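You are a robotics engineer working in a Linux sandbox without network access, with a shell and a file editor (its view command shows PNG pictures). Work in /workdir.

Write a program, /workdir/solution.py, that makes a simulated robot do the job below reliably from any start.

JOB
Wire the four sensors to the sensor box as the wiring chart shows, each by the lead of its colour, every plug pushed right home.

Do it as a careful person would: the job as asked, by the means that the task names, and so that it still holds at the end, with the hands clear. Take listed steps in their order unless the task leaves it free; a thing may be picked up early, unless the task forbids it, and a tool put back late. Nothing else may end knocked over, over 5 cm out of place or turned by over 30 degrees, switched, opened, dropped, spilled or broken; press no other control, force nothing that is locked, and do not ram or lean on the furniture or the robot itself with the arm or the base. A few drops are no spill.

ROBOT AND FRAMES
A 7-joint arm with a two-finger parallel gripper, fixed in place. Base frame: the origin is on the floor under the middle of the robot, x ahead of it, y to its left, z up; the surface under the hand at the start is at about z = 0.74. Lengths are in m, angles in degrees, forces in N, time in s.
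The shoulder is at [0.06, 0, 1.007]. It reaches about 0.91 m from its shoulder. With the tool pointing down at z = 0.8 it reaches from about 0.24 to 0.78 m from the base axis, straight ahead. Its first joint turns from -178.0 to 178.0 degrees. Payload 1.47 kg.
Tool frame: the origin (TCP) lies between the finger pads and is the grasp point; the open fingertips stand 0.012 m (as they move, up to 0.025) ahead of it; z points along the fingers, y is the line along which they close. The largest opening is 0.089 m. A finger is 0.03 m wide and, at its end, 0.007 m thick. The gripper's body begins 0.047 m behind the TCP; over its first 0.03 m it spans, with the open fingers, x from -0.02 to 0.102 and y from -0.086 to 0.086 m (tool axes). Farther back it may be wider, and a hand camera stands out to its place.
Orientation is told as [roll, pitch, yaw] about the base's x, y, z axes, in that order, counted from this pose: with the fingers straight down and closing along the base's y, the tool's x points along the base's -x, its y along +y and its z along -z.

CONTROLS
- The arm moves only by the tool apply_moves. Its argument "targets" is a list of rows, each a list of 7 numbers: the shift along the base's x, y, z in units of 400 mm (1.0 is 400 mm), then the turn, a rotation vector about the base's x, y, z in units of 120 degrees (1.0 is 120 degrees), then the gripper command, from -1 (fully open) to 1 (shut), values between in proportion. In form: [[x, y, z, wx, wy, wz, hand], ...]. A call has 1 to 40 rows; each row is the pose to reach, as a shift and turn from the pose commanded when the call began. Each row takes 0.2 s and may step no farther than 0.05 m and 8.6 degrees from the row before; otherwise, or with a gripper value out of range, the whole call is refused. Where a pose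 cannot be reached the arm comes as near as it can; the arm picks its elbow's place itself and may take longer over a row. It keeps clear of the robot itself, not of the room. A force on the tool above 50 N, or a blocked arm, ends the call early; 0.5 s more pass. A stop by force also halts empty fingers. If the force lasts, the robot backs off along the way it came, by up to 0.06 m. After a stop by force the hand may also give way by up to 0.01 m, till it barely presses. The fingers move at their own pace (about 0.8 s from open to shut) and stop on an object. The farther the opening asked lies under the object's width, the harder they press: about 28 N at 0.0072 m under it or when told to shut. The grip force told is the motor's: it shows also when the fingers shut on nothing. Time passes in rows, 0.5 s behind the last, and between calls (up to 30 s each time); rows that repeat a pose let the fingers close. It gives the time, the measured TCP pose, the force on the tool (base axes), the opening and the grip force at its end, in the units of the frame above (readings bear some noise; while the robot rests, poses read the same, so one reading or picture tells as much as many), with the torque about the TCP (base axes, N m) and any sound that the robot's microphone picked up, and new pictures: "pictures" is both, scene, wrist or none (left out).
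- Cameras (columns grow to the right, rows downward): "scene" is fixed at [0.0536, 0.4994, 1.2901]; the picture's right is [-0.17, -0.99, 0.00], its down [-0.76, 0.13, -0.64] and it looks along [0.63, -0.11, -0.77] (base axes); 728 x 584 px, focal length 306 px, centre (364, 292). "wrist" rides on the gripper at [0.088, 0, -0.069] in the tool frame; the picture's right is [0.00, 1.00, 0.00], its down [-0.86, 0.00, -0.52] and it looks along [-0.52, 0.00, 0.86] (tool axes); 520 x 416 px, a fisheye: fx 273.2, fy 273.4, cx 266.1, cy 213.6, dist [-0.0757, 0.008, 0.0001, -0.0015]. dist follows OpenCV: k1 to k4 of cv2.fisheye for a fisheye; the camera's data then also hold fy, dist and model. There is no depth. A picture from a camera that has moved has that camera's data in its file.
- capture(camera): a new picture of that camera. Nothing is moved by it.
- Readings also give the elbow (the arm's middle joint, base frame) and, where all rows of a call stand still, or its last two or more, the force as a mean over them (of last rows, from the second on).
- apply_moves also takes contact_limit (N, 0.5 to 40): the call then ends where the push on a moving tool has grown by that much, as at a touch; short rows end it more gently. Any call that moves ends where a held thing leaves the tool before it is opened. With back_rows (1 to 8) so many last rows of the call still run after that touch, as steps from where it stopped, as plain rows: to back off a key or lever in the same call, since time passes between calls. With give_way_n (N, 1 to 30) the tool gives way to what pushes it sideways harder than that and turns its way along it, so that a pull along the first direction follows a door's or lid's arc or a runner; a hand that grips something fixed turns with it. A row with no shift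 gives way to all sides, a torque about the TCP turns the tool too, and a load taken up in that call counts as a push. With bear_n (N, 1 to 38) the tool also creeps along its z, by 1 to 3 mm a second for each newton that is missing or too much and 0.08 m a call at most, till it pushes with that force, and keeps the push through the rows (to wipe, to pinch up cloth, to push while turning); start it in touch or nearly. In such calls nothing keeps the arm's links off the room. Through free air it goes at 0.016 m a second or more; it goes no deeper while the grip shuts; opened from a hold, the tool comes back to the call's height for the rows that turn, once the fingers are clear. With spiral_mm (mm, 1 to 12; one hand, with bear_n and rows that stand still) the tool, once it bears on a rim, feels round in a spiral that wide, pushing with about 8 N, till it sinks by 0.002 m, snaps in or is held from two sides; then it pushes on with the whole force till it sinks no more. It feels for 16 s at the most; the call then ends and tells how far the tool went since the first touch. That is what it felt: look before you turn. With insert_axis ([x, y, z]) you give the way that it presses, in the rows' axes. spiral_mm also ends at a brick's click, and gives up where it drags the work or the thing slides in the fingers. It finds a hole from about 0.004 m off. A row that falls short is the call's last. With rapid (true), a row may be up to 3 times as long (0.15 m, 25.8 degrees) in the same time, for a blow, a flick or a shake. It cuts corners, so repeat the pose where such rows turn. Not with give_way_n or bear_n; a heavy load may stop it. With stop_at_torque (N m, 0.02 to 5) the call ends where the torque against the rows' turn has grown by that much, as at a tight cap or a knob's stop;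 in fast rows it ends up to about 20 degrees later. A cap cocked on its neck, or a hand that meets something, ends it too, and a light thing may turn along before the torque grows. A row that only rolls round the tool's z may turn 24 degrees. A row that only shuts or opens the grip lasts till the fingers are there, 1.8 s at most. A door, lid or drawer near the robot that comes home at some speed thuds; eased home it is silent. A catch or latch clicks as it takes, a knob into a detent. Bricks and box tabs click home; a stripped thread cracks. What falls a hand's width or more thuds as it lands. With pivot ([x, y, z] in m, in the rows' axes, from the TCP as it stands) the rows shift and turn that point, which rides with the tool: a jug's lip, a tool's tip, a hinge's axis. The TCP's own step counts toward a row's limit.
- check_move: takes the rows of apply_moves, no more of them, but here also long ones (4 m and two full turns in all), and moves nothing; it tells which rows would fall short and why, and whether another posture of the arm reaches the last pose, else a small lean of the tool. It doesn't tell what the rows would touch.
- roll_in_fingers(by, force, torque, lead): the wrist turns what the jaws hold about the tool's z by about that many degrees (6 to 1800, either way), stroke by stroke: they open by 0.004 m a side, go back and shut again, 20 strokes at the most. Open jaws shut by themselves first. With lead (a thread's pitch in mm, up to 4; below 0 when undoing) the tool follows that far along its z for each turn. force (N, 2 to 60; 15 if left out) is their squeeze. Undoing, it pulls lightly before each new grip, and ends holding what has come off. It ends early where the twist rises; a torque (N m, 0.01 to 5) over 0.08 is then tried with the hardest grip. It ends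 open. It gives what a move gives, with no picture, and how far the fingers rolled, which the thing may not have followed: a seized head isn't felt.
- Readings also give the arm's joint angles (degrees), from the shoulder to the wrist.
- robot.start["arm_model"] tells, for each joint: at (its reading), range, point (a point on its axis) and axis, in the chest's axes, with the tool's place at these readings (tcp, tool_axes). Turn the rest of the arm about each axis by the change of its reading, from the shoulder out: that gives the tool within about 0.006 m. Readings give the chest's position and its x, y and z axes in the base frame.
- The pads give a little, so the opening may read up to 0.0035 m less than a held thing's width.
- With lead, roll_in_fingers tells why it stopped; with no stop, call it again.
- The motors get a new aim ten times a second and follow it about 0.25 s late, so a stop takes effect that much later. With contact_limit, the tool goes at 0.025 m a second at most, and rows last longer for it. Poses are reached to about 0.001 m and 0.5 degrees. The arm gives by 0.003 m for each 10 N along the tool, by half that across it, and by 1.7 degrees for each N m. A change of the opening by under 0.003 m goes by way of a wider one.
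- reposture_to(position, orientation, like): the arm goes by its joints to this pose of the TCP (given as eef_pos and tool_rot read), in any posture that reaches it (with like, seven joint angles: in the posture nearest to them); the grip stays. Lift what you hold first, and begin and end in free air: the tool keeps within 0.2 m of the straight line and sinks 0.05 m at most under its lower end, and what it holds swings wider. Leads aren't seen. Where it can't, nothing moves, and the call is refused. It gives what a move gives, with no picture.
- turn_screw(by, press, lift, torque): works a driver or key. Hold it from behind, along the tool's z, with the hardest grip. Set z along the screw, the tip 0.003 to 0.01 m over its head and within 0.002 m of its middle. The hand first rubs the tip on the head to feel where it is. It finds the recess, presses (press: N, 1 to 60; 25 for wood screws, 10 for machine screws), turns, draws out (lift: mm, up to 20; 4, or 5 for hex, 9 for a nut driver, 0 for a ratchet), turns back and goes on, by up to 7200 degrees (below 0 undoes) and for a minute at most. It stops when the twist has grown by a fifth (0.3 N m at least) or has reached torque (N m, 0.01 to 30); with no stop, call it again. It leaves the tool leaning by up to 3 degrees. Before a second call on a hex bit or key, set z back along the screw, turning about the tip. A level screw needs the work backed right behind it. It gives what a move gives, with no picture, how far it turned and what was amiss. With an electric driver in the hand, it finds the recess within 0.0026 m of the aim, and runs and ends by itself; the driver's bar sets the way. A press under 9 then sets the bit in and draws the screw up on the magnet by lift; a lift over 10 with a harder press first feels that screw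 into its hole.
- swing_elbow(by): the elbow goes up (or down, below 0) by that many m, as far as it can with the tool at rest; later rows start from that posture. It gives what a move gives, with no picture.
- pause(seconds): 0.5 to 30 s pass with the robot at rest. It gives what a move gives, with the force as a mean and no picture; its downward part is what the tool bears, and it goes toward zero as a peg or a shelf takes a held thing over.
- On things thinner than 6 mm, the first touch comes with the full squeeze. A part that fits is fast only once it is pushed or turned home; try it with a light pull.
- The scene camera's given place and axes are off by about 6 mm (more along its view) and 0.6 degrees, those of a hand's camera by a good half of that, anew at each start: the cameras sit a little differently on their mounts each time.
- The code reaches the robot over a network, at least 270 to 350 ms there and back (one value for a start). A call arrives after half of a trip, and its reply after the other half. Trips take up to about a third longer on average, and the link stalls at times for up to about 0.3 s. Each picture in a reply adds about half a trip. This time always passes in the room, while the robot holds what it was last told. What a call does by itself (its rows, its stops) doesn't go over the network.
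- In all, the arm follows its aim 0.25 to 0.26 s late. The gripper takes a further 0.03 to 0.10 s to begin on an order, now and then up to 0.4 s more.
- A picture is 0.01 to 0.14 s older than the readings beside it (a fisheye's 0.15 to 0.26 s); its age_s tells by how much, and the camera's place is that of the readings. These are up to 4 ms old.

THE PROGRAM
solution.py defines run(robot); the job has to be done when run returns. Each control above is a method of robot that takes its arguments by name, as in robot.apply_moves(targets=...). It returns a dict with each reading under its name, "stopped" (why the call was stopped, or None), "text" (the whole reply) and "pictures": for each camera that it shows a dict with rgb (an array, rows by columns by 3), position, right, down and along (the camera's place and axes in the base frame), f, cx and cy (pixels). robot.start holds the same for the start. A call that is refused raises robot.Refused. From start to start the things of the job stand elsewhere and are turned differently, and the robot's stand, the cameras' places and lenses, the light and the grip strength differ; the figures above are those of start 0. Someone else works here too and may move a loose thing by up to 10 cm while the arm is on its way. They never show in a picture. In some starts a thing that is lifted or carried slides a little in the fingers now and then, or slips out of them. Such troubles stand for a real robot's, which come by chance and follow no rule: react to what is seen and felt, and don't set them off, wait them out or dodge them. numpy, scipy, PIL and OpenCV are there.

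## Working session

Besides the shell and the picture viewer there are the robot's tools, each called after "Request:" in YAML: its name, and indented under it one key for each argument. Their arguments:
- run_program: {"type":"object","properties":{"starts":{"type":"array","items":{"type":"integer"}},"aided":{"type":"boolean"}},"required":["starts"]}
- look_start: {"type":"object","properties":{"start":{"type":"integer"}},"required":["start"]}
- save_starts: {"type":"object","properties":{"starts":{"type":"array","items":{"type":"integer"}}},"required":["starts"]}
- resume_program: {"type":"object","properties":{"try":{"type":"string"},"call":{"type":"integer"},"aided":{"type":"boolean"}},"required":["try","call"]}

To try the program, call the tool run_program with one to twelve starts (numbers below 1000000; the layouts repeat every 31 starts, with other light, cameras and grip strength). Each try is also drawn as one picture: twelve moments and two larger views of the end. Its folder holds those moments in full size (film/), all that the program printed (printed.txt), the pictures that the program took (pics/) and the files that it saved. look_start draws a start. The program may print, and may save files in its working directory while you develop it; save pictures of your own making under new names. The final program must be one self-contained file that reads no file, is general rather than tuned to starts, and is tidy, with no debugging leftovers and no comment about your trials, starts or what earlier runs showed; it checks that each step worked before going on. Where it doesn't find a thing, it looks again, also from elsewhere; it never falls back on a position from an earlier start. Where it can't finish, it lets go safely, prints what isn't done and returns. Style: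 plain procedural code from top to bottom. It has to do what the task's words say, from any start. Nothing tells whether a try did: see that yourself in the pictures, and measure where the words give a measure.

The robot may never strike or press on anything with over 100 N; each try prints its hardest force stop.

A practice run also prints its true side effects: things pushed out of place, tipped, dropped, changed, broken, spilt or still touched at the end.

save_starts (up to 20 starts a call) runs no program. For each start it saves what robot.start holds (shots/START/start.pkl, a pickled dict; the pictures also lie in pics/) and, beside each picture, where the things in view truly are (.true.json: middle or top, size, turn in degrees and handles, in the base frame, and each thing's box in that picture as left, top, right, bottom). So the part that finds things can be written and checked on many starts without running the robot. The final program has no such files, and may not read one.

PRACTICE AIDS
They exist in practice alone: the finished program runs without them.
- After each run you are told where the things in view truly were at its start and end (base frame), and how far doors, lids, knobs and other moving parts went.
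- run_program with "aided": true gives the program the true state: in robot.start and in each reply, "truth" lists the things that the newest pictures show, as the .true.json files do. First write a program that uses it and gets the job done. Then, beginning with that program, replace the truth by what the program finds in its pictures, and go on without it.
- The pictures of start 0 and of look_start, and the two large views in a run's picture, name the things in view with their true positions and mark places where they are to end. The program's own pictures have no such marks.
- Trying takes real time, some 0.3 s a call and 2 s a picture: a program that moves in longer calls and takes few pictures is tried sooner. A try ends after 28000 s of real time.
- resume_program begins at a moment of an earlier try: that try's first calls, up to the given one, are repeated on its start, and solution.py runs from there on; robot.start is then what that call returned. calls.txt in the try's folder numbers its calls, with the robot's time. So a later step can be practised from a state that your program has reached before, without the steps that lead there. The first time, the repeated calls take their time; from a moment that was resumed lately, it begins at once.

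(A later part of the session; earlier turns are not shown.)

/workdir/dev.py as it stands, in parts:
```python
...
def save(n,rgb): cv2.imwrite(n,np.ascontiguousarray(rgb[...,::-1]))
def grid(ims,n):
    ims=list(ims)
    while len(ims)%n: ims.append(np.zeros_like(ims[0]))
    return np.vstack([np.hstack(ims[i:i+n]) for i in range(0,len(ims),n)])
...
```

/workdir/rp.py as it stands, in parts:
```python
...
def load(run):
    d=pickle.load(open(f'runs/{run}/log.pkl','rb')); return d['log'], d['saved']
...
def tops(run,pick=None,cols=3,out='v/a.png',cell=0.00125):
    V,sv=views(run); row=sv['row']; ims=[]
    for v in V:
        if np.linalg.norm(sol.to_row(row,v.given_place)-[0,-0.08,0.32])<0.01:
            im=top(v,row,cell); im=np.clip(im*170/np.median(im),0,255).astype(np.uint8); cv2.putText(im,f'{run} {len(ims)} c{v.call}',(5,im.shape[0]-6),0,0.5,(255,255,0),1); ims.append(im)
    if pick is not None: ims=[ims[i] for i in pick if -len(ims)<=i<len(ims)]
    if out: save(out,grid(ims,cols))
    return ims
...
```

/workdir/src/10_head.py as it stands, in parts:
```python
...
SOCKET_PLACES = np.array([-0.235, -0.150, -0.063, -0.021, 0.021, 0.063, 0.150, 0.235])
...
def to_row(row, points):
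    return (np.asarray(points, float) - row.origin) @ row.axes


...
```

View /workdir/v/a.png

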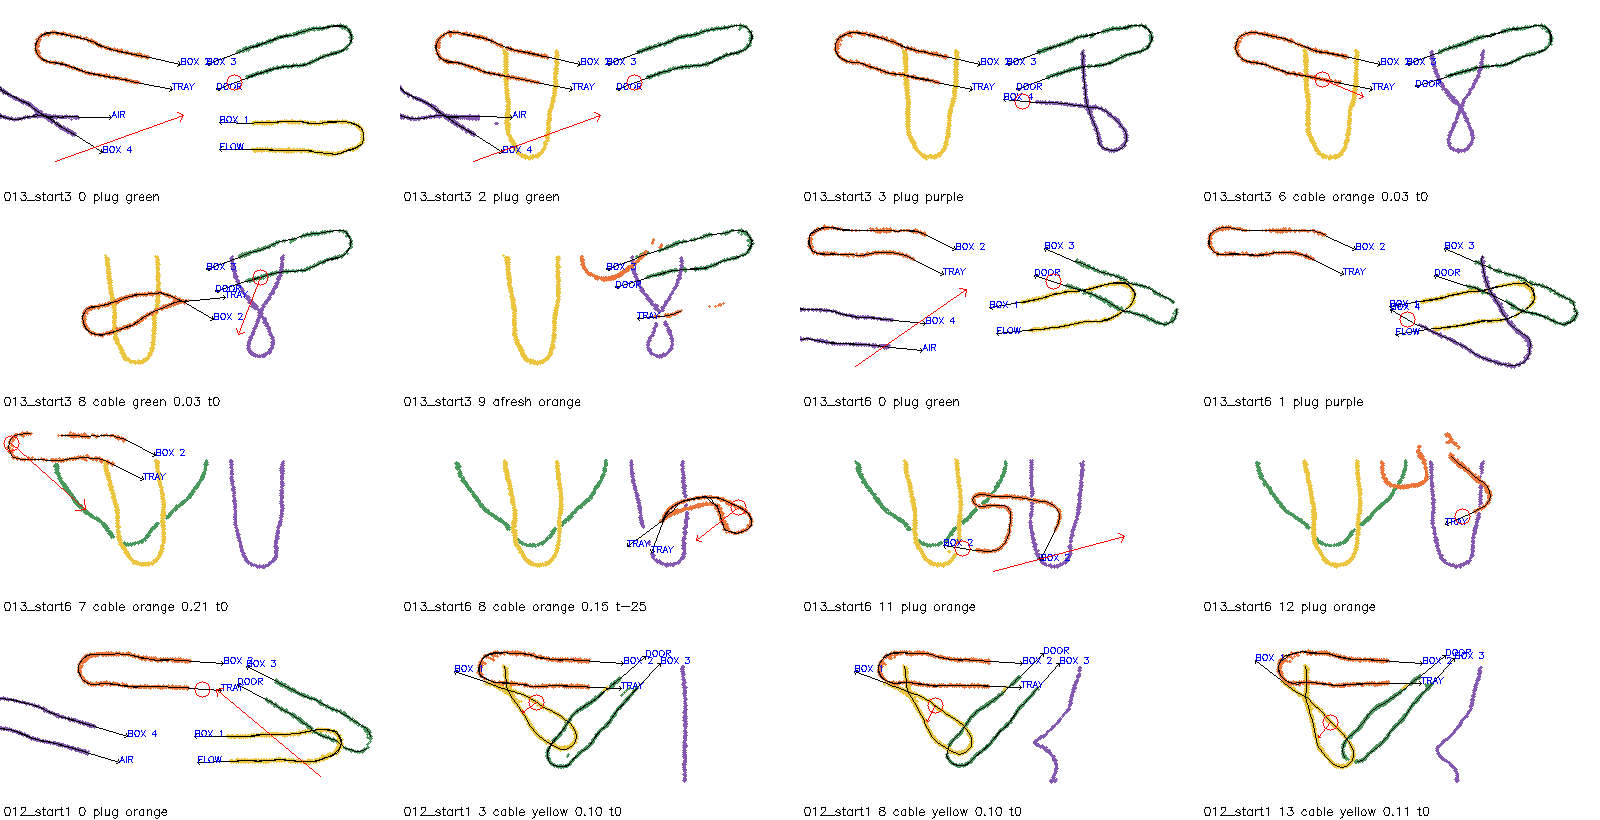

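Request:
run_program:
  starts: [0,1,3,4,6,7,8,9]

```text
start 0: the program ran to its end; ended at 1162 s after 395 calls; force stops 0; side effects: none; picture: runs/014_start0/film.png
truly, at the start (base frame, m): green lead middle [0.638, 0.274, 0.743]; green plug middle [0.515, 0.307, 0.747], turned -114.0 degrees; green plug middle [0.532, 0.349, 0.747], turned 65.0 degrees; yellow lead middle [0.503, 0.276, 0.743]; yellow plug middle [0.416, 0.348, 0.747], turned -121.0 degrees; yellow plug middle [0.438, 0.389, 0.747], turned 63.0 degrees; purple lead middle [0.193, 0.463, 0.743]; purple plug middle [0.295, 0.386, 0.747], turned -116.0 degrees; purple plug middle [0.315, 0.427, 0.747], turned -116.0 degrees; orange lead middle [0.324, 0.586, 0.743]; orange plug middle [0.383, 0.473, 0.747], turned -152.0 degrees; orange plug middle [0.421, 0.5, 0.747], turned -145.0 degrees
truly, at the end (base frame, m): green lead middle [0.329, 0.465, 0.759]; green plug middle [0.313, 0.631, 0.78], turned 73.0 degrees; green plug middle [0.494, 0.45, 0.779], turned 101.0 degrees; yellow lead middle [0.297, 0.493, 0.761]; yellow plug middle [0.373, 0.571, 0.78], turned 6.0 degrees; yellow plug middle [0.435, 0.51, 0.779], turned 128.0 degrees; purple lead middle [0.468, 0.301, 0.759]; purple plug middle [0.585, 0.359, 0.78], turned -152.0 degrees; purple plug middle [0.524, 0.42, 0.779], turned 147.0 degrees; orange lead middle [0.479, 0.315, 0.758]; orange plug middle [0.645, 0.299, 0.779], turned -179.0 degrees; orange plug middle [0.464, 0.48, 0.779], turned 152.0 degrees; blue case middle [0.714, 0.113, 0.748], turned -42.0 degrees; orange case middle [0.799, 0.198, 0.748], turned -49.0 degrees
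truly, parts that move: brown mailer left inner wall turns from 90 (shut) to 0 (open) degrees: -0 at the start, -0 to -0 on the way, -0 at the end; brown mailer left wall top turns from 90 (shut) to 0 (open) degrees: -0 at the start, -0 to -0 on the way, -0 at the end
0 orange TRAY [-47. -83.   6.] -98 0.0
   landing [  13. -175.] 0.028
1 afresh orange
   pulled [ -0.2 -25.2  -0.2] 0.0146
   landing [  13. -175.] 0.028
2 orange BOX 2 [  10. -159.    7.] 62 0.9
   peck 0 -1.2
3 green DOOR [ 112. -114.    8.] 111 0.0
   landing [-59. -87.] 0.03
4 cable green [-174. -213.    4.] 0.093 2.8
   aside [-2.  8.  0.] 25
5 green BOX 3 [-85. -93.   6.] -42 0.0
6 purple AIR [ -45. -203.    6.] -75 0.0
   landing [ -32. -175.] 0.024
7 purple BOX 4 [ -46. -157.    6.] 60 0.0
8 cable yellow [ 178. -165.    4.] 0.129 4.5
   aside [-33.  -1.   0.] 25
9 yellow FLOW [ -23. -184.    7.] 116 0.0
   landing [-68. -47.] 0.024
10 yellow BOX 1 [-111.  -32.    7.] 18 1.0
11 press [0, 1, 2, 3, 4, 5, 6, 7] []
12 8 [-1.0, -0.9, -0.6, -0.9, -0.3, -0.0, -0.4, -0.8] 0.58
cpu 69

start 1: the program ran to its end; ended at 1684 s after 597 calls; force stops 0; side effects: none; picture: runs/014_start1/film.png
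truly, at the start (base frame, m): green lead middle [0.654, 0.123, 0.744]; green plug middle [0.602, 0.238, 0.747], turned -163.0 degrees; green plug middle [0.635, 0.25, 0.747], turned -164.0 degrees; yellow lead middle [0.578, 0.131, 0.745]; yellow plug middle [0.472, 0.199, 0.747], turned -132.0 degrees; yellow plug middle [0.499, 0.234, 0.747], turned -135.0 degrees; purple lead middle [0.307, 0.457, 0.743]; purple plug middle [0.346, 0.335, 0.747], turned 29.0 degrees; purple plug middle [0.387, 0.357, 0.747], turned -154.0 degrees; orange lead middle [0.485, 0.406, 0.743]; orange plug middle [0.551, 0.296, 0.747], turned 44.0 degrees; orange plug middle [0.586, 0.326, 0.747], turned 42.0 degrees
truly, at the end (base frame, m): green lead middle [0.477, 0.371, 0.773]; green plug middle [0.419, 0.525, 0.78], turned -49.0 degrees; green plug middle [0.6, 0.344, 0.78], turned 135.0 degrees; yellow lead middle [0.42, 0.35, 0.758]; yellow plug middle [0.479, 0.465, 0.779], turned 119.0 degrees; yellow plug middle [0.541, 0.404, 0.78], turned 131.0 degrees; purple lead middle [0.573, 0.197, 0.759]; purple plug middle [0.691, 0.253, 0.779], turned -83.0 degrees; purple plug middle [0.63, 0.315, 0.78], turned 140.0 degrees; orange lead middle [0.587, 0.208, 0.758]; orange plug middle [0.752, 0.193, 0.779], turned -151.0 degrees; orange plug middle [0.571, 0.374, 0.78], turned 139.0 degrees; blue case middle [0.82, 0.007, 0.748], turned -42.0 degrees; orange case middle [0.905, 0.092, 0.748], turned -49.0 degrees
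truly, parts that move: brown mailer left inner wall turns from 90 (shut) to 0 (open) degrees: -0 at the start, -0 to -0 on the way, -0 at the end; brown mailer left outer wall turns from 90 (shut) to 0 (open) degrees: -0 at the start, -0 to -0 on the way, -0 at the end; brown mailer left wall top turns from 90 (shut) to 0 (open) degrees: -0 at the start, -0 to -0 on the way, -0 at the end
0 orange TRAY [ 47. -88.   6.] -93 0.0
   landing [ 39. -87.] 0.028
1 orange BOX 2 [ 44. -73.   7.] 33 0.0
2 purple AIR [-127. -211.    7.] -107 0.0
   landing [ 28. -47.] 0.028
3 afresh purple
   pulled [  0.4 -24.3   0.5] 0.0148
   landing [ -82. -175.] 0.027
4 purple BOX 4 [ -85. -178.    6.] 72 0.0
5 yellow FLOW [   4. -198.    7.] 90 0.0
   landing [-68. -47.] 0.024
6 yellow BOX 1 [-84. -40.   7.] -1 0.0
7 cable green [ 180. -159.    3.] 0.087 2.5
   aside [-83. -38.   0.] 50
8 green DOOR [ 79. -30.   7.] 20 1.2
   landing [  17. -175.] 0.025
9 afresh green
   pulled [ -0.5 -24.1  -1. ] 0.0147
   landing [  11. -156.] 0.026
   nose (0, 0, 0) [-1.5 -0.1 -0.5]
10 afresh green
   pulled [ -0.9 -24.4  -1.3] 0.0147
   landing [  11. -156.] 0.025
   peck 0 -2.9
11 afresh green
   pulled [  0.6 -23.1   0.4] 0.0152
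   landing [  11. -156.] 0.026
12 green BOX 3 [  18. -243.    8.] -121 0.0
13 press [0, 1, 2, 3, 4, 5, 6, 7] []
   press 6 4.0 False
   press 6 6.7 False
   press 6 7.0 False
   press 7 5.5 False
   press 7 6.7 False
   press 7 6.9 False
14 8 [-1.5, -0.8, -0.7, -0.1, -1.3, -0.9, -0.9, -0.6] 0.59
cpu 65

start 3: the program ran to its end; ended at 1175 s after 422 calls; force stops 0; side effects: none; picture: runs/014_start3/film.png
truly, at the start (base frame, m): green lead middle [0.62, 0.217, 0.743]; green plug middle [0.499, 0.254, 0.747], turned -116.0 degrees; green plug middle [0.517, 0.296, 0.747], turned 67.0 degrees; yellow lead middle [0.529, 0.097, 0.743]; yellow plug middle [0.424, 0.171, 0.747], turned 49.0 degrees; yellow plug middle [0.457, 0.203, 0.747], turned 45.0 degrees; purple lead middle [0.219, 0.471, 0.745]; purple plug middle [0.256, 0.351, 0.748], turned -1.0 degrees; purple plug middle [0.296, 0.376, 0.747], turned 44.0 degrees; orange lead middle [0.361, 0.458, 0.743]; orange plug middle [0.406, 0.34, 0.747], turned -159.0 degrees; orange plug middle [0.447, 0.361, 0.747], turned 35.0 degrees
truly, at the end (base frame, m): green lead middle [0.362, 0.361, 0.759]; green plug middle [0.349, 0.525, 0.78], turned -51.0 degrees; green plug middle [0.529, 0.344, 0.779], turned 125.0 degrees; yellow lead middle [0.349, 0.35, 0.758]; yellow plug middle [0.409, 0.465, 0.78], turned 132.0 degrees; yellow plug middle [0.47, 0.404, 0.779], turned 120.0 degrees; purple lead middle [0.501, 0.198, 0.765]; purple plug middle [0.559, 0.314, 0.779], turned 114.0 degrees; purple plug middle [0.621, 0.253, 0.779], turned 128.0 degrees; orange lead middle [0.513, 0.21, 0.761]; orange plug middle [0.681, 0.193, 0.779], turned -80.0 degrees; orange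 plug middle [0.5, 0.374, 0.78], turned 138.0 degrees; blue case middle [0.75, 0.007, 0.748], turned -42.0 degrees; orange case middle [0.834, 0.092, 0.748], turned -49.0 degrees
truly, parts that move: brown mailer left inner wall turns from 90 (shut) to 0 (open) degrees: -0 at the start, -0 to -0 on the way, -0 at the end; brown mailer left wall top turns from 90 (shut) to 0 (open) degrees: -0 at the start, -0 to -0 on the way, -0 at the end
0 green DOOR [  38. -112.    7.] 111 0.0
   landing [ -19. -156.] 0.028
1 green BOX 3 [  -9. -142.    7.] -56 0.0
2 orange TRAY [ -37. -112.    7.] -102 0.0
   landing [ 59. -87.] 0.03
3 orange BOX 2 [ 51. -82.   7.] 40 0.0
4 purple BOX 4 [-147. -210.    7.] -117 0.0
   landing [185. -47.] 0.028
5 cable purple [ 123. -185.   12.] 0.06 7.9
   aside [-8. -0.  0.] 25
6 purple AIR [136. -71.   7.] -8 0.0
7 yellow BOX 1 [  43. -147.    8.] 81 1.0
   landing [-185.  -47.] 0.028
   carry stopped stopped in row 9: the force on the tool changed by as much as was asked; the commanded pose now lies on the row's line, as far along as the tool got [  86. -128.  187.]
   aside [-87. -58.   0.] 0
   held back
8 yellow BOX 1 [  44. -125.    7.] 87 0.0
   short 0.0064
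9 yellow BOX 1 [  44. -125.    7.] 87 5.6
   short 0.0057
10 cable yellow [ 162. -191.    4.] 0.055 1.4
   aside [-88.  14.   0.] 0
11 yellow FLOW [ -37. -190.    6.] 99 0.0
   landing [-68. -47.] 0.024
12 yellow BOX 1 [-78. -53.   7.] -12 0.0
13 press [0, 1, 2, 3, 4, 5, 6, 7] []
   press 0 1.9 False
   press 5 1.1 False
   press 6 1.1 False
   press 7 5.8 False
14 8 [-0.1, -0.5, 0.1, -0.1, 0.2, 0.5, -0.4, -0.5] 0.56
cpu 72

start 4: the program ran to its end; ended at 1259 s after 474 calls; force stops 0; side effects: none; picture: runs/014_start4/film.png
truly, at the start (base frame, m): green lead middle [0.657, 0.194, 0.743]; green plug middle [0.554, 0.27, 0.747], turned -140.0 degrees; green plug middle [0.587, 0.302, 0.747], turned 45.0 degrees; yellow lead middle [0.521, 0.159, 0.743]; yellow plug middle [0.44, 0.258, 0.747], turned 35.0 degrees; yellow plug middle [0.481, 0.28, 0.747], turned 30.0 degrees; purple lead middle [0.241, 0.423, 0.743]; purple plug middle [0.343, 0.345, 0.747], turned -117.0 degrees; purple plug middle [0.364, 0.386, 0.747], turned -117.0 degrees; orange lead middle [0.366, 0.526, 0.743]; orange plug middle [0.432, 0.417, 0.747], turned 44.0 degrees; orange plug middle [0.467, 0.447, 0.747], turned 42.0 degrees
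truly, at the end (base frame, m): green lead middle [0.364, 0.43, 0.759]; green plug middle [0.349, 0.596, 0.78], turned -115.0 degrees; green plug middle [0.53, 0.415, 0.78], turned 129.0 degrees; yellow lead middle [0.354, 0.416, 0.759]; yellow plug middle [0.409, 0.536, 0.779], turned -33.0 degrees; yellow plug middle [0.47, 0.474, 0.78], turned -125.0 degrees; purple lead middle [0.503, 0.267, 0.758]; purple plug middle [0.621, 0.324, 0.779], turned -151.0 degrees; purple plug middle [0.559, 0.385, 0.779], turned 145.0 degrees; orange lead middle [0.515, 0.279, 0.759]; orange plug middle [0.681, 0.264, 0.78], turned 177.0 degrees; orange plug middle [0.5, 0.445, 0.779], turned 147.0 degrees; blue case middle [0.75, 0.078, 0.748], turned -42.0 degrees; orange case middle [0.834, 0.163, 0.748], turned -49.0 degrees
truly, parts that move: brown mailer left inner wall turns from 90 (shut) to 0 (open) degrees: -0 at the start, -0 to -0 on the way, -0 at the end; brown mailer left wall top turns from 90 (shut) to 0 (open) degrees: -0 at the start, -0 to -0 on the way, -0 at the end
0 orange TRAY [-22. -85.   6.] -93 0.0
   landing [ 47. -59.] 0.026
1 orange BOX 2 [ 48. -46.   5.] 23 0.0
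2 green DOOR [ 114. -100.    7.] 88 0.0
   landing [-59. -87.] 0.03
3 green BOX 3 [-37. -94.   6.] -50 0.0
4 yellow BOX 1 [  57. -138.    7.] 74 0.0
   landing [-185.  -47.] 0.028
5 yellow FLOW [-182.  -49.    6.] 19 0.0
6 cable purple [-132. -215.    3.] 0.045 1.3
   aside [75. 24.  0.] -25
7 purple AIR [  49. -191.    5.] -90 0.0
   landing [ 68. -47.] 0.024
8 purple BOX 4 [ 67. -46.   6.] 8 0.0
9 press [0, 1, 2, 3, 4, 5, 6, 7] []
   press 0 5.7 False
   press 0 4.3 False
   press 0 2.5 False
   press 2 2.1 False
   press 2 2.9 False
   press 2 2.0 False
   press 4 1.3 False
   press 6 6.6 False
   press 6 7.4 False
   press 6 7.1 False
   press 7 6.8 False
   press 7 6.9 False
   press 7 7.2 False
10 8 [1.0, 0.5, 0.5, 0.8, 0.7, 0.1, 0.3, 1.8] 0.54
cpu 52

start 6: the program ran to its end; ended at 1737 s after 628 calls; force stops 0; side effects: none; picture: runs/014_start6/film.png
truly, at the start (base frame, m): green lead middle [0.602, 0.065, 0.745]; green plug middle [0.53, 0.171, 0.748], turned -141.0 degrees; green plug middle [0.573, 0.189, 0.747], turned -157.0 degrees; yellow lead middle [0.537, 0.102, 0.743]; yellow plug middle [0.423, 0.154, 0.747], turned 52.0 degrees; yellow plug middle [0.447, 0.195, 0.747], turned 153.0 degrees; purple lead middle [0.215, 0.372, 0.743]; purple plug middle [0.276, 0.259, 0.747], turned 40.0 degrees; purple plug middle [0.312, 0.288, 0.747], turned -149.0 degrees; orange lead middle [0.354, 0.441, 0.743]; orange plug middle [0.401, 0.331, 0.747], turned 20.0 degrees; orange plug middle [0.445, 0.346, 0.747], turned 20.0 degrees; wiring chart middle [0.733, 0.455, 0.873], turned -34.0 degrees
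truly, at the end (base frame, m): green lead middle [0.368, 0.288, 0.755]; green plug middle [0.349, 0.454, 0.779], turned -37.0 degrees; green plug middle [0.53, 0.273, 0.78], turned -11.0 degrees; yellow lead middle [0.351, 0.278, 0.758]; yellow plug middle [0.409, 0.395, 0.78], turned 79.0 degrees; yellow plug middle [0.47, 0.333, 0.779], turned 124.0 degrees; purple lead middle [0.511, 0.128, 0.759]; purple plug middle [0.621, 0.182, 0.78], turned -41.0 degrees; purple plug middle [0.559, 0.244, 0.779], turned -54.0 degrees; orange lead middle [0.518, 0.158, 0.776]; orange plug middle [0.681, 0.122, 0.78], turned 131.0 degrees; orange plug middle [0.5, 0.303, 0.78], turned 138.0 degrees; blue case middle [0.75, -0.064, 0.748], turned -42.0 degrees; orange case middle [0.834, 0.021, 0.748], turned -49.0 degrees
truly, parts that move: brown mailer left inner wall turns from 90 (shut) to 0 (open) degrees: -0 at the start, -0 to -0 on the way, -0 at the end; brown mailer left wall top turns from 90 (shut) to 0 (open) degrees: -0 at the start, -0 to -0 on the way, -0 at the end; brown mailer left outer wall turns from 90 (shut) to 0 (open) degrees: -0 at the start, -0 to -0 on the way, -0 at the end
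0 green BOX 3 [ 87. -35.   6.] 67 2.5
   landing [-155.  -87.] 0.03
   nose (0, 0, 0) [ 1.  -1.5  0.6]
1 cable green [ -77. -177.    5.] 0.026 0.5
   aside [10. 16.  0.] 0
2 green DOOR [-128. -115.    6.] 52 0.0
3 yellow FLOW [   4. -181.    6.] 97 0.0
   landing [  58. -138.] 0.028
   peck 0 2.2
4 yellow BOX 1 [  63. -134.    7.] -56 0.0
5 cable orange [-289.  -44.    4.] 0.158 5.6
   aside [ 116. -121.    0.] 0
6 cable orange [-225. -162.   11.] 0.25 10.2
   aside [205. -33.   0.] 0
7 cable purple [-200. -194.    6.] 0.035 0.7
   aside [153.  21.   0.] 0
8 purple AIR [-167. -346.   -4.] -151 2.9
   hover 0.23 [-3.1  0.6  9.9]
9 purple BOX 4 [-207. -323.   -6.] 98 5.0
   hover 0.4 [-4.   1.2 -2.5]
10 cable purple [-122. -254.    6.] 0.075 2.0
   aside [-46. 125.   0.] 0
11 purple BOX 4 [-134. -194.    7.] -116 1.2
   landing [239. -87.] 0.03
   peck 0 -2.9
12 purple AIR [ 209. -125.   11.] -44 0.0
   peck 0 -1.2
13 orange TRAY [-148. -141.   20.] 44 0.0
   short 0.0057
14 orange TRAY [-147. -141.   20.] 44 5.0
   landing [   9. -156.] 0.027
   peck 0 -2.9
15 afresh orange
   pulled [  0.1 -24.5   0.1] 0.0147
   landing [   9. -156.] 0.027
   nose (0, 0, 0) [2.5 0.1 0.9]
   peck 0 2.2
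16 afresh orange
   pulled [ -1.  -25.4   0.6] 0.015
   landing [  -1. -156.] 0.026
17 orange BOX 2 [  64. -224.    7.] 159 3.7
18 press [0, 1, 2, 3, 4, 5, 6, 7] []
   press 1 2.6 False
   press 4 1.3 False
19 8 [-0.7, -1.0, -0.7, -0.9, 0.0, 0.1, -0.3, -0.4] 0.58
cpu 113

start 7: the program ran to its end; ended at 1377 s after 521 calls; force stops 0; side effects: none; picture: runs/014_start7/film.png
truly, at the start (base frame, m): green lead middle [0.557, 0.169, 0.743]; green plug middle [0.457, 0.25, 0.747], turned -142.0 degrees; green plug middle [0.492, 0.28, 0.747], turned 42.0 degrees; yellow lead middle [0.433, 0.091, 0.743]; yellow plug middle [0.366, 0.201, 0.747], turned 21.0 degrees; yellow plug middle [0.41, 0.217, 0.747], turned 21.0 degrees; purple lead middle [0.22, 0.351, 0.743]; purple plug middle [0.289, 0.244, 0.747], turned 43.0 degrees; purple plug middle [0.323, 0.275, 0.747], turned -165.0 degrees; orange lead middle [0.216, 0.44, 0.743]; orange plug middle [0.309, 0.352, 0.747], turned 57.0 degrees; orange plug middle [0.334, 0.39, 0.747], turned 60.0 degrees
truly, at the end (base frame, m): green lead middle [0.292, 0.36, 0.759]; green plug middle [0.278, 0.525, 0.78], turned -46.0 degrees; green plug middle [0.459, 0.344, 0.779], turned 118.0 degrees; yellow lead middle [0.28, 0.348, 0.759]; yellow plug middle [0.338, 0.465, 0.779], turned -32.0 degrees; yellow plug middle [0.399, 0.404, 0.78], turned 134.0 degrees; purple lead middle [0.429, 0.199, 0.757]; purple plug middle [0.55, 0.253, 0.779], turned -55.0 degrees; purple plug middle [0.488, 0.314, 0.779], turned -157.0 degrees; orange lead middle [0.443, 0.208, 0.763]; orange plug middle [0.61, 0.193, 0.779], turned -57.0 degrees; orange plug middle [0.429, 0.374, 0.779], turned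 -145.0 degrees; blue case middle [0.679, 0.007, 0.748], turned -42.0 degrees; orange case middle [0.764, 0.092, 0.748], turned -49.0 degrees
truly, parts that move: brown mailer left inner wall turns from 90 (shut) to 0 (open) degrees: -0 at the start, -0 to -0 on the way, -0 at the end; brown mailer left wall top turns from 90 (shut) to 0 (open) degrees: -0 at the start, -0 to -0 on the way, -0 at the end
0 green DOOR [ 60. -83.   7.] 86 0.0
   landing [   3. -103.] 0.02
1 green BOX 3 [  18. -118.    5.] -54 1.3
2 purple BOX 4 [   5. -169.    6.] -93 0.1
   landing [239. -87.] 0.03
3 purple AIR [ 278. -112.    5.] -50 0.0
4 orange BOX 2 [-74. -66.   6.] -77 0.0
   landing [ 227. -138.] 0.025
5 orange TRAY [ 223. -126.    6.] -42 0.0
6 cable yellow [ 144. -222.    4.] 0.068 1.9
   aside [-42.  26.   0.] 25
7 yellow FLOW [ -25. -203.    7.] 87 0.0
   landing [-68. -47.] 0.024
8 cable yellow [-128. -210.    4.] 0.045 1.0
   aside [ 4. 12.  0.] 25
9 cable yellow [-136. -208.    4.] 0.06 1.7
   aside [3. 6. 0.] 25
10 afresh yellow
   pulled [ -0.1 -24.9  -0.5] 0.0147
   landing [-68. -47.] 0.024
11 yellow BOX 1 [ -71. -156.    6.] -51 4.7
12 press [0, 1, 2, 3, 4, 5, 6, 7] []
   press 0 4.2 False
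   press 0 5.6 False
   press 0 4.9 False
   press 3 7.1 False
   press 3 6.2 False
   press 3 7.7 False
   press 5 7.5 False
   press 5 6.2 False
13 8 [-0.3, -0.9, -0.4, 0.4, -0.7, 0.1, -0.8, -0.0] 0.56
cpu 65

start 8: the program ran to its end; ended at 1584 s after 610 calls; force stops 0; side effects: none; picture: runs/014_start8/film.png
truly, at the start (base frame, m): green lead middle [0.66, 0.125, 0.743]; green plug middle [0.57, 0.217, 0.747], turned -149.0 degrees; green plug middle [0.608, 0.243, 0.747], turned 35.0 degrees; yellow lead middle [0.555, 0.066, 0.743]; yellow plug middle [0.455, 0.146, 0.747], turned 45.0 degrees; yellow plug middle [0.49, 0.176, 0.747], turned 42.0 degrees; purple lead middle [0.29, 0.391, 0.743]; purple plug middle [0.344, 0.275, 0.747], turned 37.0 degrees; purple plug middle [0.381, 0.301, 0.747], turned 38.0 degrees; orange lead middle [0.332, 0.53, 0.743]; orange plug middle [0.362, 0.411, 0.747], turned 16.0 degrees; orange plug middle [0.406, 0.423, 0.747], turned 16.0 degrees
truly, at the end (base frame, m): green lead middle [0.365, 0.358, 0.761]; green plug middle [0.349, 0.525, 0.78], turned -165.0 degrees; green plug middle [0.529, 0.344, 0.779], turned -38.0 degrees; yellow lead middle [0.359, 0.342, 0.763]; yellow plug middle [0.408, 0.465, 0.781], turned -113.0 degrees; yellow plug middle [0.47, 0.404, 0.779], turned -42.0 degrees; purple lead middle [0.507, 0.194, 0.765]; purple plug middle [0.559, 0.315, 0.78], turned 133.0 degrees; purple plug middle [0.621, 0.253, 0.779], turned 126.0 degrees; orange lead middle [0.518, 0.207, 0.76]; orange plug middle [0.681, 0.193, 0.779], turned -151.0 degrees; orange plug middle [0.5, 0.374, 0.779], turned 149.0 degrees; blue case middle [0.75, 0.007, 0.748],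 turned -42.0 degrees; orange case middle [0.834, 0.092, 0.748], turned -49.0 degrees
truly, parts that move: brown mailer left inner wall turns from 90 (shut) to 0 (open) degrees: -0 at the start, -0 to -0 on the way, -0 at the end; brown mailer left outer wall turns from 90 (shut) to 0 (open) degrees: -0 at the start, -0 to -0 on the way, -0 at the end; brown mailer left back ear turns from 90 (shut) to 0 (open) degrees: 0 at the start, 0 to 0 on the way, 0 at the end; brown mailer left lid wing turns from 90 (shut) to 0 (open) degrees: 0 at the start, 0 to 0 on the way, 0 at the end; brown mailer left wall top turns from 90 (shut) to 0 (open) degrees: -0 at the start, -0 to -0 on the way, -0 at the end
0 orange TRAY [-122. -100.    6.] -120 0.0
   landing [ 72. -72.] 0.03
1 orange BOX 2 [  85. -116.    5.] 42 3.2
   short 0.0048
2 cable orange [ 188. -191.   11.] 0.084 2.5
   aside [34. 26.  0.] 0
3 orange BOX 2 [112. -96.   7.] 47 0.0
4 green DOOR [114. -71.   7.] 79 0.0
   landing [-87. -59.] 0.029
5 green BOX 3 [-104. -105.    5.] -25 2.7
   width 0.0002
6 cable green [-206. -201.    3.] 0.095 2.9
   aside [14.  9.  0.] 25
7 green BOX 3 [-109.  -62.    6.] -36 0.0
8 yellow FLOW [  82. -205.    7.] 85 0.2
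   landing [  52. -175.] 0.026
   peck 0 -2.9
9 yellow BOX 1 [  77. -151.    6.] -47 0.0
   nose (0, 0, 0) [6.7 0.2 2.5]
10 cable purple [-111. -143.    5.] 0.033 0.6
   aside [ 46. -43.   0.] 0
11 press [2] [(-3.9, 0.18)]
   width 0.0
12 yellow BOX 1 [-94.  -6.   8.] 10 0.0
13 purple BOX 4 [  22. -196.    3.] -97 5.4
   short 0.0086
14 cable purple [-147. -196.    3.] 0.107 3.5
   aside [60. 18.  0.] 0
15 purple BOX 4 [  35. -228.    3.] -115 0.0
   landing [185. -47.] 0.028
16 cable purple [ 158. -162.   14.] 0.055 1.1
   aside [-2.  1.  0.] 25
17 purple AIR [147. -44.   6.] -1 0.0
18 press [0, 1, 2, 3, 4, 5, 6, 7] []
   press 0 3.5 False
   press 0 2.0 False
   press 1 4.2 False
   press 1 2.1 False
   press 1 3.9 False
   press 4 2.0 False
   press 5 4.0 False
   press 5 1.2 False
   press 7 6.2 False
19 8 [1.5, 0.7, 1.3, 1.0, 0.5, 0.3, 2.4, 2.7] 0.53
cpu 95

start 9: the program ran to its end; ended at 1423 s after 550 calls; force stops 0; side effects: none; picture: runs/014_start9/film.png
truly, at the start (base frame, m): green lead middle [0.502, 0.261, 0.745]; green plug middle [0.416, 0.353, 0.747], turned -146.0 degrees; green plug middle [0.45, 0.381, 0.747], turned -146.0 degrees; yellow lead middle [0.486, 0.189, 0.745]; yellow plug middle [0.368, 0.244, 0.747], turned 53.0 degrees; yellow plug middle [0.397, 0.279, 0.747], turned 55.0 degrees; purple lead middle [0.232, 0.421, 0.743]; purple plug middle [0.3, 0.312, 0.747], turned 43.0 degrees; purple plug middle [0.334, 0.343, 0.747], turned 45.0 degrees; orange lead middle [0.257, 0.586, 0.743]; orange plug middle [0.296, 0.464, 0.747], turned 30.0 degrees; orange plug middle [0.337, 0.486, 0.747], turned 29.0 degrees
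truly, at the end (base frame, m): green lead middle [0.292, 0.428, 0.767]; green plug middle [0.459, 0.415, 0.779], turned 146.0 degrees; green plug middle [0.278, 0.596, 0.779], turned 144.0 degrees; yellow lead middle [0.284, 0.416, 0.761]; yellow plug middle [0.399, 0.474, 0.78], turned 138.0 degrees; yellow plug middle [0.338, 0.536, 0.78], turned -116.0 degrees; purple lead middle [0.42, 0.281, 0.761]; purple plug middle [0.55, 0.324, 0.779], turned -141.0 degrees; purple plug middle [0.489, 0.385, 0.779], turned -58.0 degrees; orange lead middle [0.445, 0.279, 0.761]; orange plug middle [0.61, 0.264, 0.78], turned -166.0 degrees; orange plug middle [0.429, 0.444, 0.779], turned 152.0 degrees; blue case middle [0.679, 0.078, 0.748], turned -42.0 degrees; orange case middle [0.764, 0.163, 0.748], turned -49.0 degrees
truly, parts that move: brown mailer left inner wall turns from 90 (shut) to 0 (open) degrees: -0 at the start, -0 to -0 on the way, -0 at the end; brown mailer left wall top turns from 90 (shut) to 0 (open) degrees: -0 at the start, -0 to -0 on the way, -0 at the end
0 orange TRAY [-104. -104.    6.] -107 0.0
   landing [  -3. -103.] 0.017
1 orange BOX 2 [-11. -90.   6.] 45 0.4
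2 purple AIR [   7. -203.    6.] -93 0.0
   landing [ -58. -138.] 0.028
3 purple BOX 4 [ -66. -136.    6.] 57 0.0
4 cable yellow [ 124. -137.    6.] 0.024 0.7
   aside [-69. -49.   0.] 0
5 press [5] [(-1.1, 0.1)]
   width 0.0002
6 cable purple [  45. -147.   13.] 0.081 12.7
   aside [-52. -44.   0.] 0
   held back
7 purple BOX 4 [ -1. -28.   6.] 26 3.6
8 cable yellow [ 151. -197.    4.] 0.114 4.0
   cable width 0.0 4.8
9 cable yellow [ 118. -205.    4.] 0.079 3.6
   aside [-26.  28.   0.] 0
10 cable yellow [ 207. -147.   12.] 0.209 11.2
   aside [-21.   4.   0.] 0
11 yellow BOX 1 [ -30. -226.    6.] 121 0.0
   landing [-239.  -87.] 0.03
12 yellow FLOW [-238.  -56.    6.] 18 0.0
13 cable green [  66. -255.   39.] 0.25 8.9
   cable width 0.0 0.7
14 cable green [  90. -233.    3.] 0.25 9.8
   cable width 0.0 5.2
15 cable green [  94. -261.    2.] 0.25 12.2
   aside [106.  66.   0.] 0
16 green BOX 3 [ -11. -143.    7.] 84 0.1
   landing [-231. -175.] 0.025
   peck 0 -1.2
17 green DOOR [-238. -157.    5.] 62 0.0
18 press [0, 1, 2, 3, 4, 5, 6, 7] []
   press 1 7.0 False
   press 1 2.7 False
   press 1 8.3 False
   press 3 1.2 False
   press 6 5.7 False
19 8 [-0.5, -0.3, -0.2, 1.4, -0.3, -0.5, -0.8, -0.7] 0.55
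cpu 105
```

```bash
cd /workdir && cat > t.py <<'E'
from rp import *
np.set_printoptions(legacy='1.25')
log,sv=load('014_start4'); row=sv['row']; ah=row.axes[:,1]
# final pass
idx=[i for i,(n,kw,r) in enumerate(log) if kw.get('contact_limit')==8 and len(kw['targets'])>3]
for i in idx[:3]+idx[-6:-3]:
    out=[]
    for j in range(i,i+12):
        r=log[j][2]; p=sol.to_row(row,r['eef_pos'])*1000; f=np.array(r.get('mean force',r['ft_force']))@row.axes
        out.append(f"{p[1]:.1f}/{p[2]:.1f} F{-f[1]:.0f},{f[2]:.0f} w{r['gripper_width']*1000:.1f} g{r['finger_force']:.0f}")
        if r['gripper_width']>0.02 and j>i: break
    print(i,round(p[0]),' | '.join(out))
E
python3 t.py; cat > t2.py <<'E'
from rp import *
ims=tops('014_start0',[1,2,4,5],out=None,cell=0.0017)+tops('014_start1',[3,4,8,9,10,11,12,13],out=None,cell=0.0017)+tops('014_start6',[1,5,6,7,8,11,13,15,16,17,18,19],out=None,cell=0.0017)
save('v/a.png',grid(ims,4))
E
python3 t2.py
```

```text
248 -235 -28.7/60.8 F-0,0 w25.6 g0 | -28.8/61.0 F0,-0 w15.1 g28 | -28.6/60.6 F5,2 w14.8 g28 | -28.3/60.4 F12,3 w14.8 g28 | -27.6/59.8 F16,3 w14.8 g28 | -26.7/59.8 F18,3 w14.8 g28 | -25.2/59.3 F23,2 w14.8 g28 | -22.3/59.3 F19,-1 w14.8 g28 | -22.1/59.4 F24,-2 w14.8 g28 | -22.5/59.5 F4,-9 w14.8 g28 | -22.6/59.6 F0,-0 w25.8 g0
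265 -235 -28.7/60.0 F1,-0 w25.8 g0 | -28.8/59.9 F0,0 w14.7 g28 | -28.6/59.7 F7,2 w14.7 g28 | -28.5/59.6 F12,3 w14.7 g27 | -28.1/59.5 F17,4 w14.7 g28 | -26.4/58.9 F22,4 w14.7 g28 | -24.0/58.2 F19,1 w14.7 g28 | -23.8/58.4 F24,2 w14.7 g28 | -24.2/58.2 F2,-6 w14.7 g28 | -24.2/58.2 F0,-0 w25.9 g0
281 -235 -28.8/60.9 F-0,0 w25.9 g0 | -28.8/61.3 F0,0 w14.8 g28 | -28.6/60.9 F7,4 w14.8 g28 | -28.2/60.7 F12,3 w14.8 g28 | -26.7/59.3 F15,3 w14.8 g27 | -26.2/59.4 F17,1 w14.8 g28 | -25.7/59.3 F22,1 w14.8 g28 | -25.9/59.3 F5,-7 w14.8 g28 | -26.0/59.3 F0,-0 w25.9 g0
383 150 -28.6/61.4 F1,-0 w25.5 g0 | -28.7/61.4 F0,-0 w14.7 g28 | -28.3/61.0 F8,3 w14.7 g28 | -28.2/61.0 F12,4 w14.7 g28 | -27.7/60.5 F19,6 w14.7 g28 | -26.1/61.1 F19,5 w14.7 g28 | -22.5/61.6 F20,5 w14.7 g28 | -21.4/61.9 F22,6 w14.7 g28 | -21.2/62.0 F29,7 w14.7 g28 | -21.7/62.7 F5,-2 w14.7 g28 | -21.7/62.8 F0,0 w25.7 g0
398 150 -29.2/61.0 F1,-0 w25.7 g0 | -29.3/61.0 F-0,-0 w14.7 g29 | -29.0/61.0 F8,3 w14.7 g27 | -28.9/60.6 F15,6 w14.7 g28 | -28.5/60.4 F18,6 w14.7 g28 | -26.3/60.5 F21,6 w14.7 g28 | -23.7/61.3 F20,5 w14.7 g28 | -21.2/61.8 F24,6 w14.7 g28 | -21.1/61.9 F30,8 w14.7 g28 | -21.8/62.5 F4,-1 w14.7 g28 | -21.7/62.5 F0,0 w25.7 g0
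413 150 -29.0/61.6 F0,-0 w25.7 g0 | -29.2/61.3 F0,0 w15.1 g28 | -29.0/61.4 F6,1 w14.7 g28 | -28.6/61.1 F13,4 w14.7 g28 | -28.5/60.8 F17,6 w14.7 g27 | -26.3/60.7 F20,6 w14.7 g28 | -23.2/61.1 F20,5 w14.7 g28 | -21.3/61.7 F21,4 w14.7 g28 | -21.2/61.8 F29,7 w14.7 g28 | -21.7/62.6 F5,-2 w14.7 g28 | -21.8/62.7 F0,0 w25.7 g0
```

View /workdir/v/a.png

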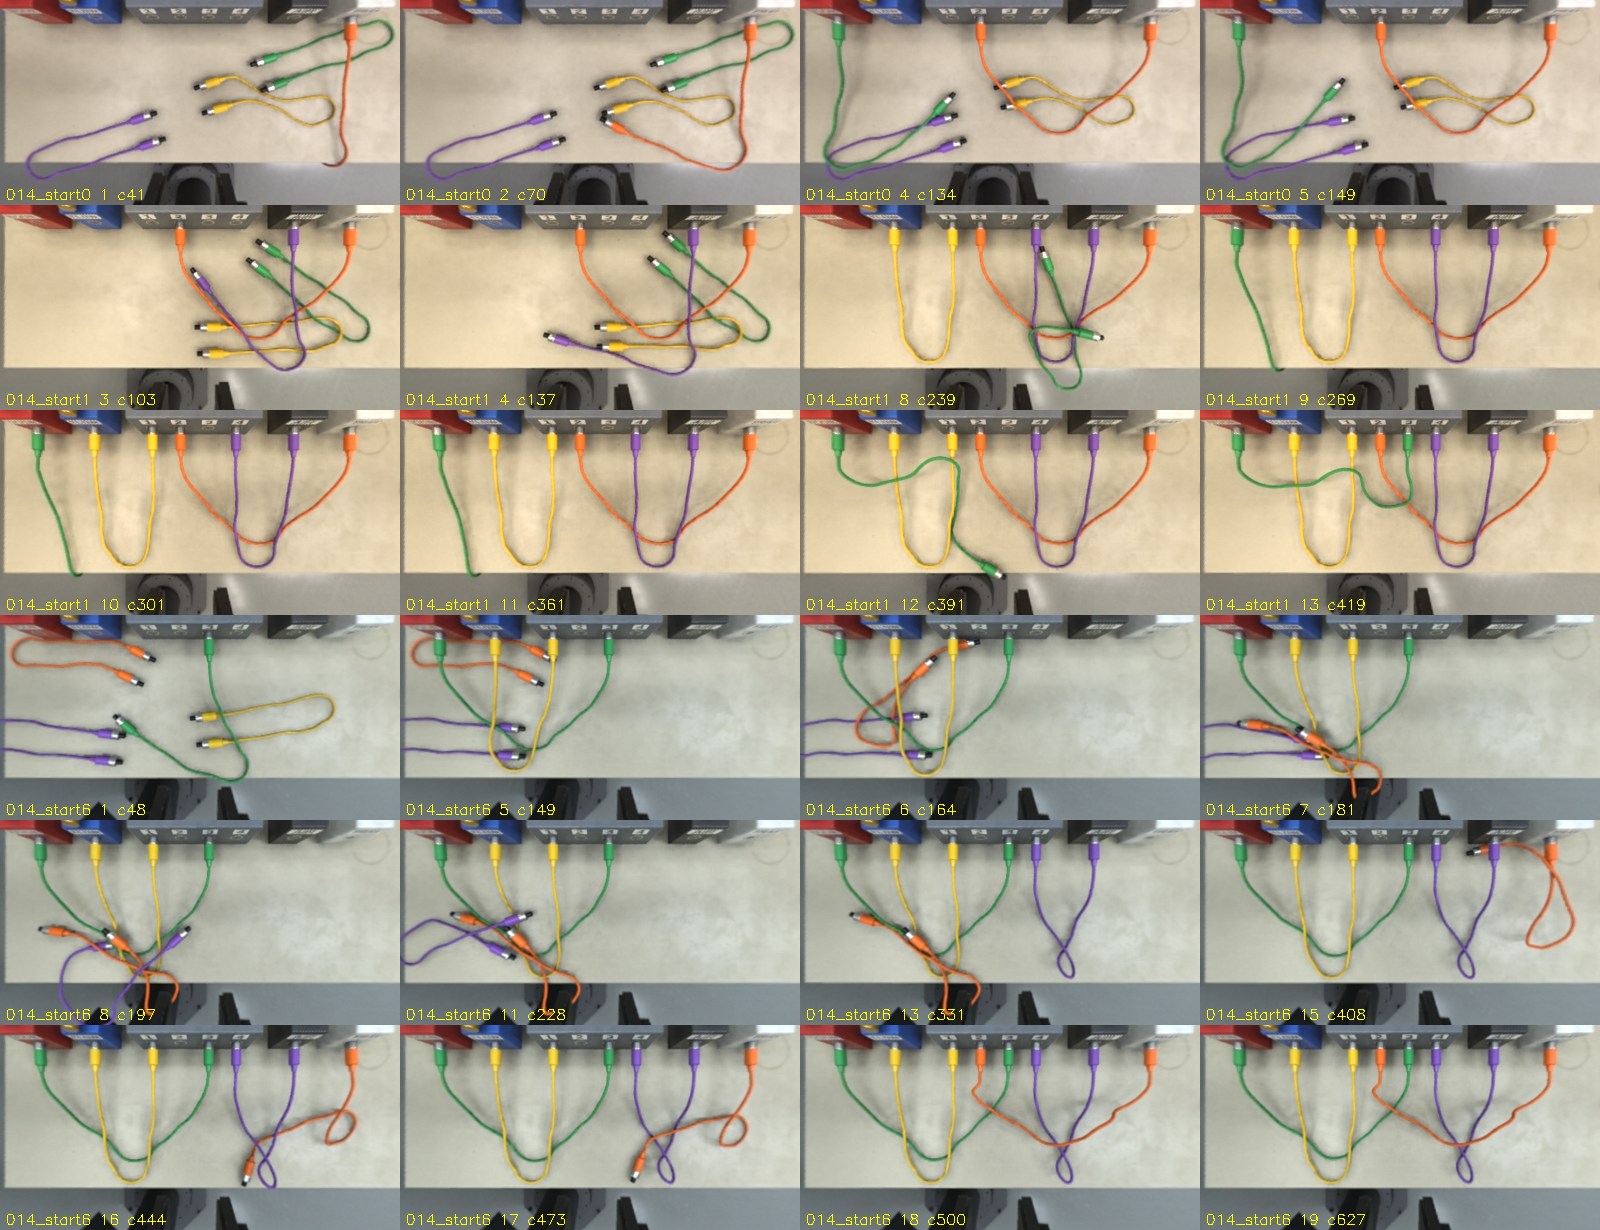

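```bash
cd /workdir && cat > t2.py <<'E'
from rp import *
ims=tops('014_start9',[0,2,4,5,6,7,8,10,11,13,15,16],out=None,cell=0.0017)+tops('014_start8',[1,5,9,10,11,13,15,16],out=None,cell=0.0017)+tops('014_start7',[8,9,10,11],out=None,cell=0.0017)+tops('014_start3',[5,7,8,10],out=None,cell=0.0017)
save('v/a.png',grid(ims,4))
E
python3 t2.py; cat > t.py <<'E'
from rp import *
np.set_printoptions(legacy='1.25')
def show(run,sock,k=0):
    log,sv=load(run); row=sv['row']
    idx=[i for i,(n,kw,r) in enumerate(log) if kw.get('contact_limit')==7 and abs(sol.to_row(row,r['eef_pos'])[0]-sol.SOCKET_PLACES[sock])<0.01]
    i=idx[k]; out=[]
    for j in range(i,i+16):
        r=log[j][2]; p=sol.to_row(row,r['eef_pos'])*1000; f=np.array(r.get('mean force',r['ft_force']))@row.axes
        out.append(f"{p[1]:.1f}/{p[2]:.1f} F{-f[1]:.0f},{f[2]:.0f} w{r['gripper_width']*1000:.1f}"+' SNAP'*('snap' in str(r.get('heard',''))))
        if r['gripper_width']>0.02 and j>i: break
    print(run,i,' | '.join(out))
show('014_start8',2); show('014_start9',5); show('014_start9',6)
E
python3 t.py
```

```text
014_start8 255 -31.2/59.9 F6,1 w14.7 | -30.8/60.4 F8,-2 w14.7 | -30.0/60.6 F10,-2 w14.7 | -25.8/61.8 F10,-2 w14.7 SNAP | -25.0/61.8 F13,-2 w14.7 | -24.5/61.6 F19,1 w14.7 | -21.3/61.9 F19,-1 w14.7 | -21.0/61.9 F23,0 w14.7 | -21.7/63.2 F5,-7 w14.7 | -21.7/63.2 F0,0 w25.8
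014_start9 112 -32.4/61.5 F6,2 w14.9 | -30.7/61.3 F11,4 w14.9 | -27.8/61.1 F10,3 w14.9 | -26.1/61.2 F12,4 w14.9 SNAP | -25.9/61.3 F18,5 w14.9 | -25.6/61.2 F23,6 w14.9 | -26.1/60.8 F1,-5 w14.9 | -26.1/60.8 F0,0 w25.5
014_start9 85 -32.8/61.5 F5,0 w14.6 | -31.5/60.8 F10,1 w14.6 | -30.5/60.6 F13,1 w14.6 | -27.5/60.8 F10,-1 w14.6 SNAP | -26.7/61.2 F15,0 w14.6 | -26.3/61.6 F20,1 w14.6 | -26.4/63.1 F3,-4 w14.6 | -26.4/63.1 F0,-0 w25.6
```

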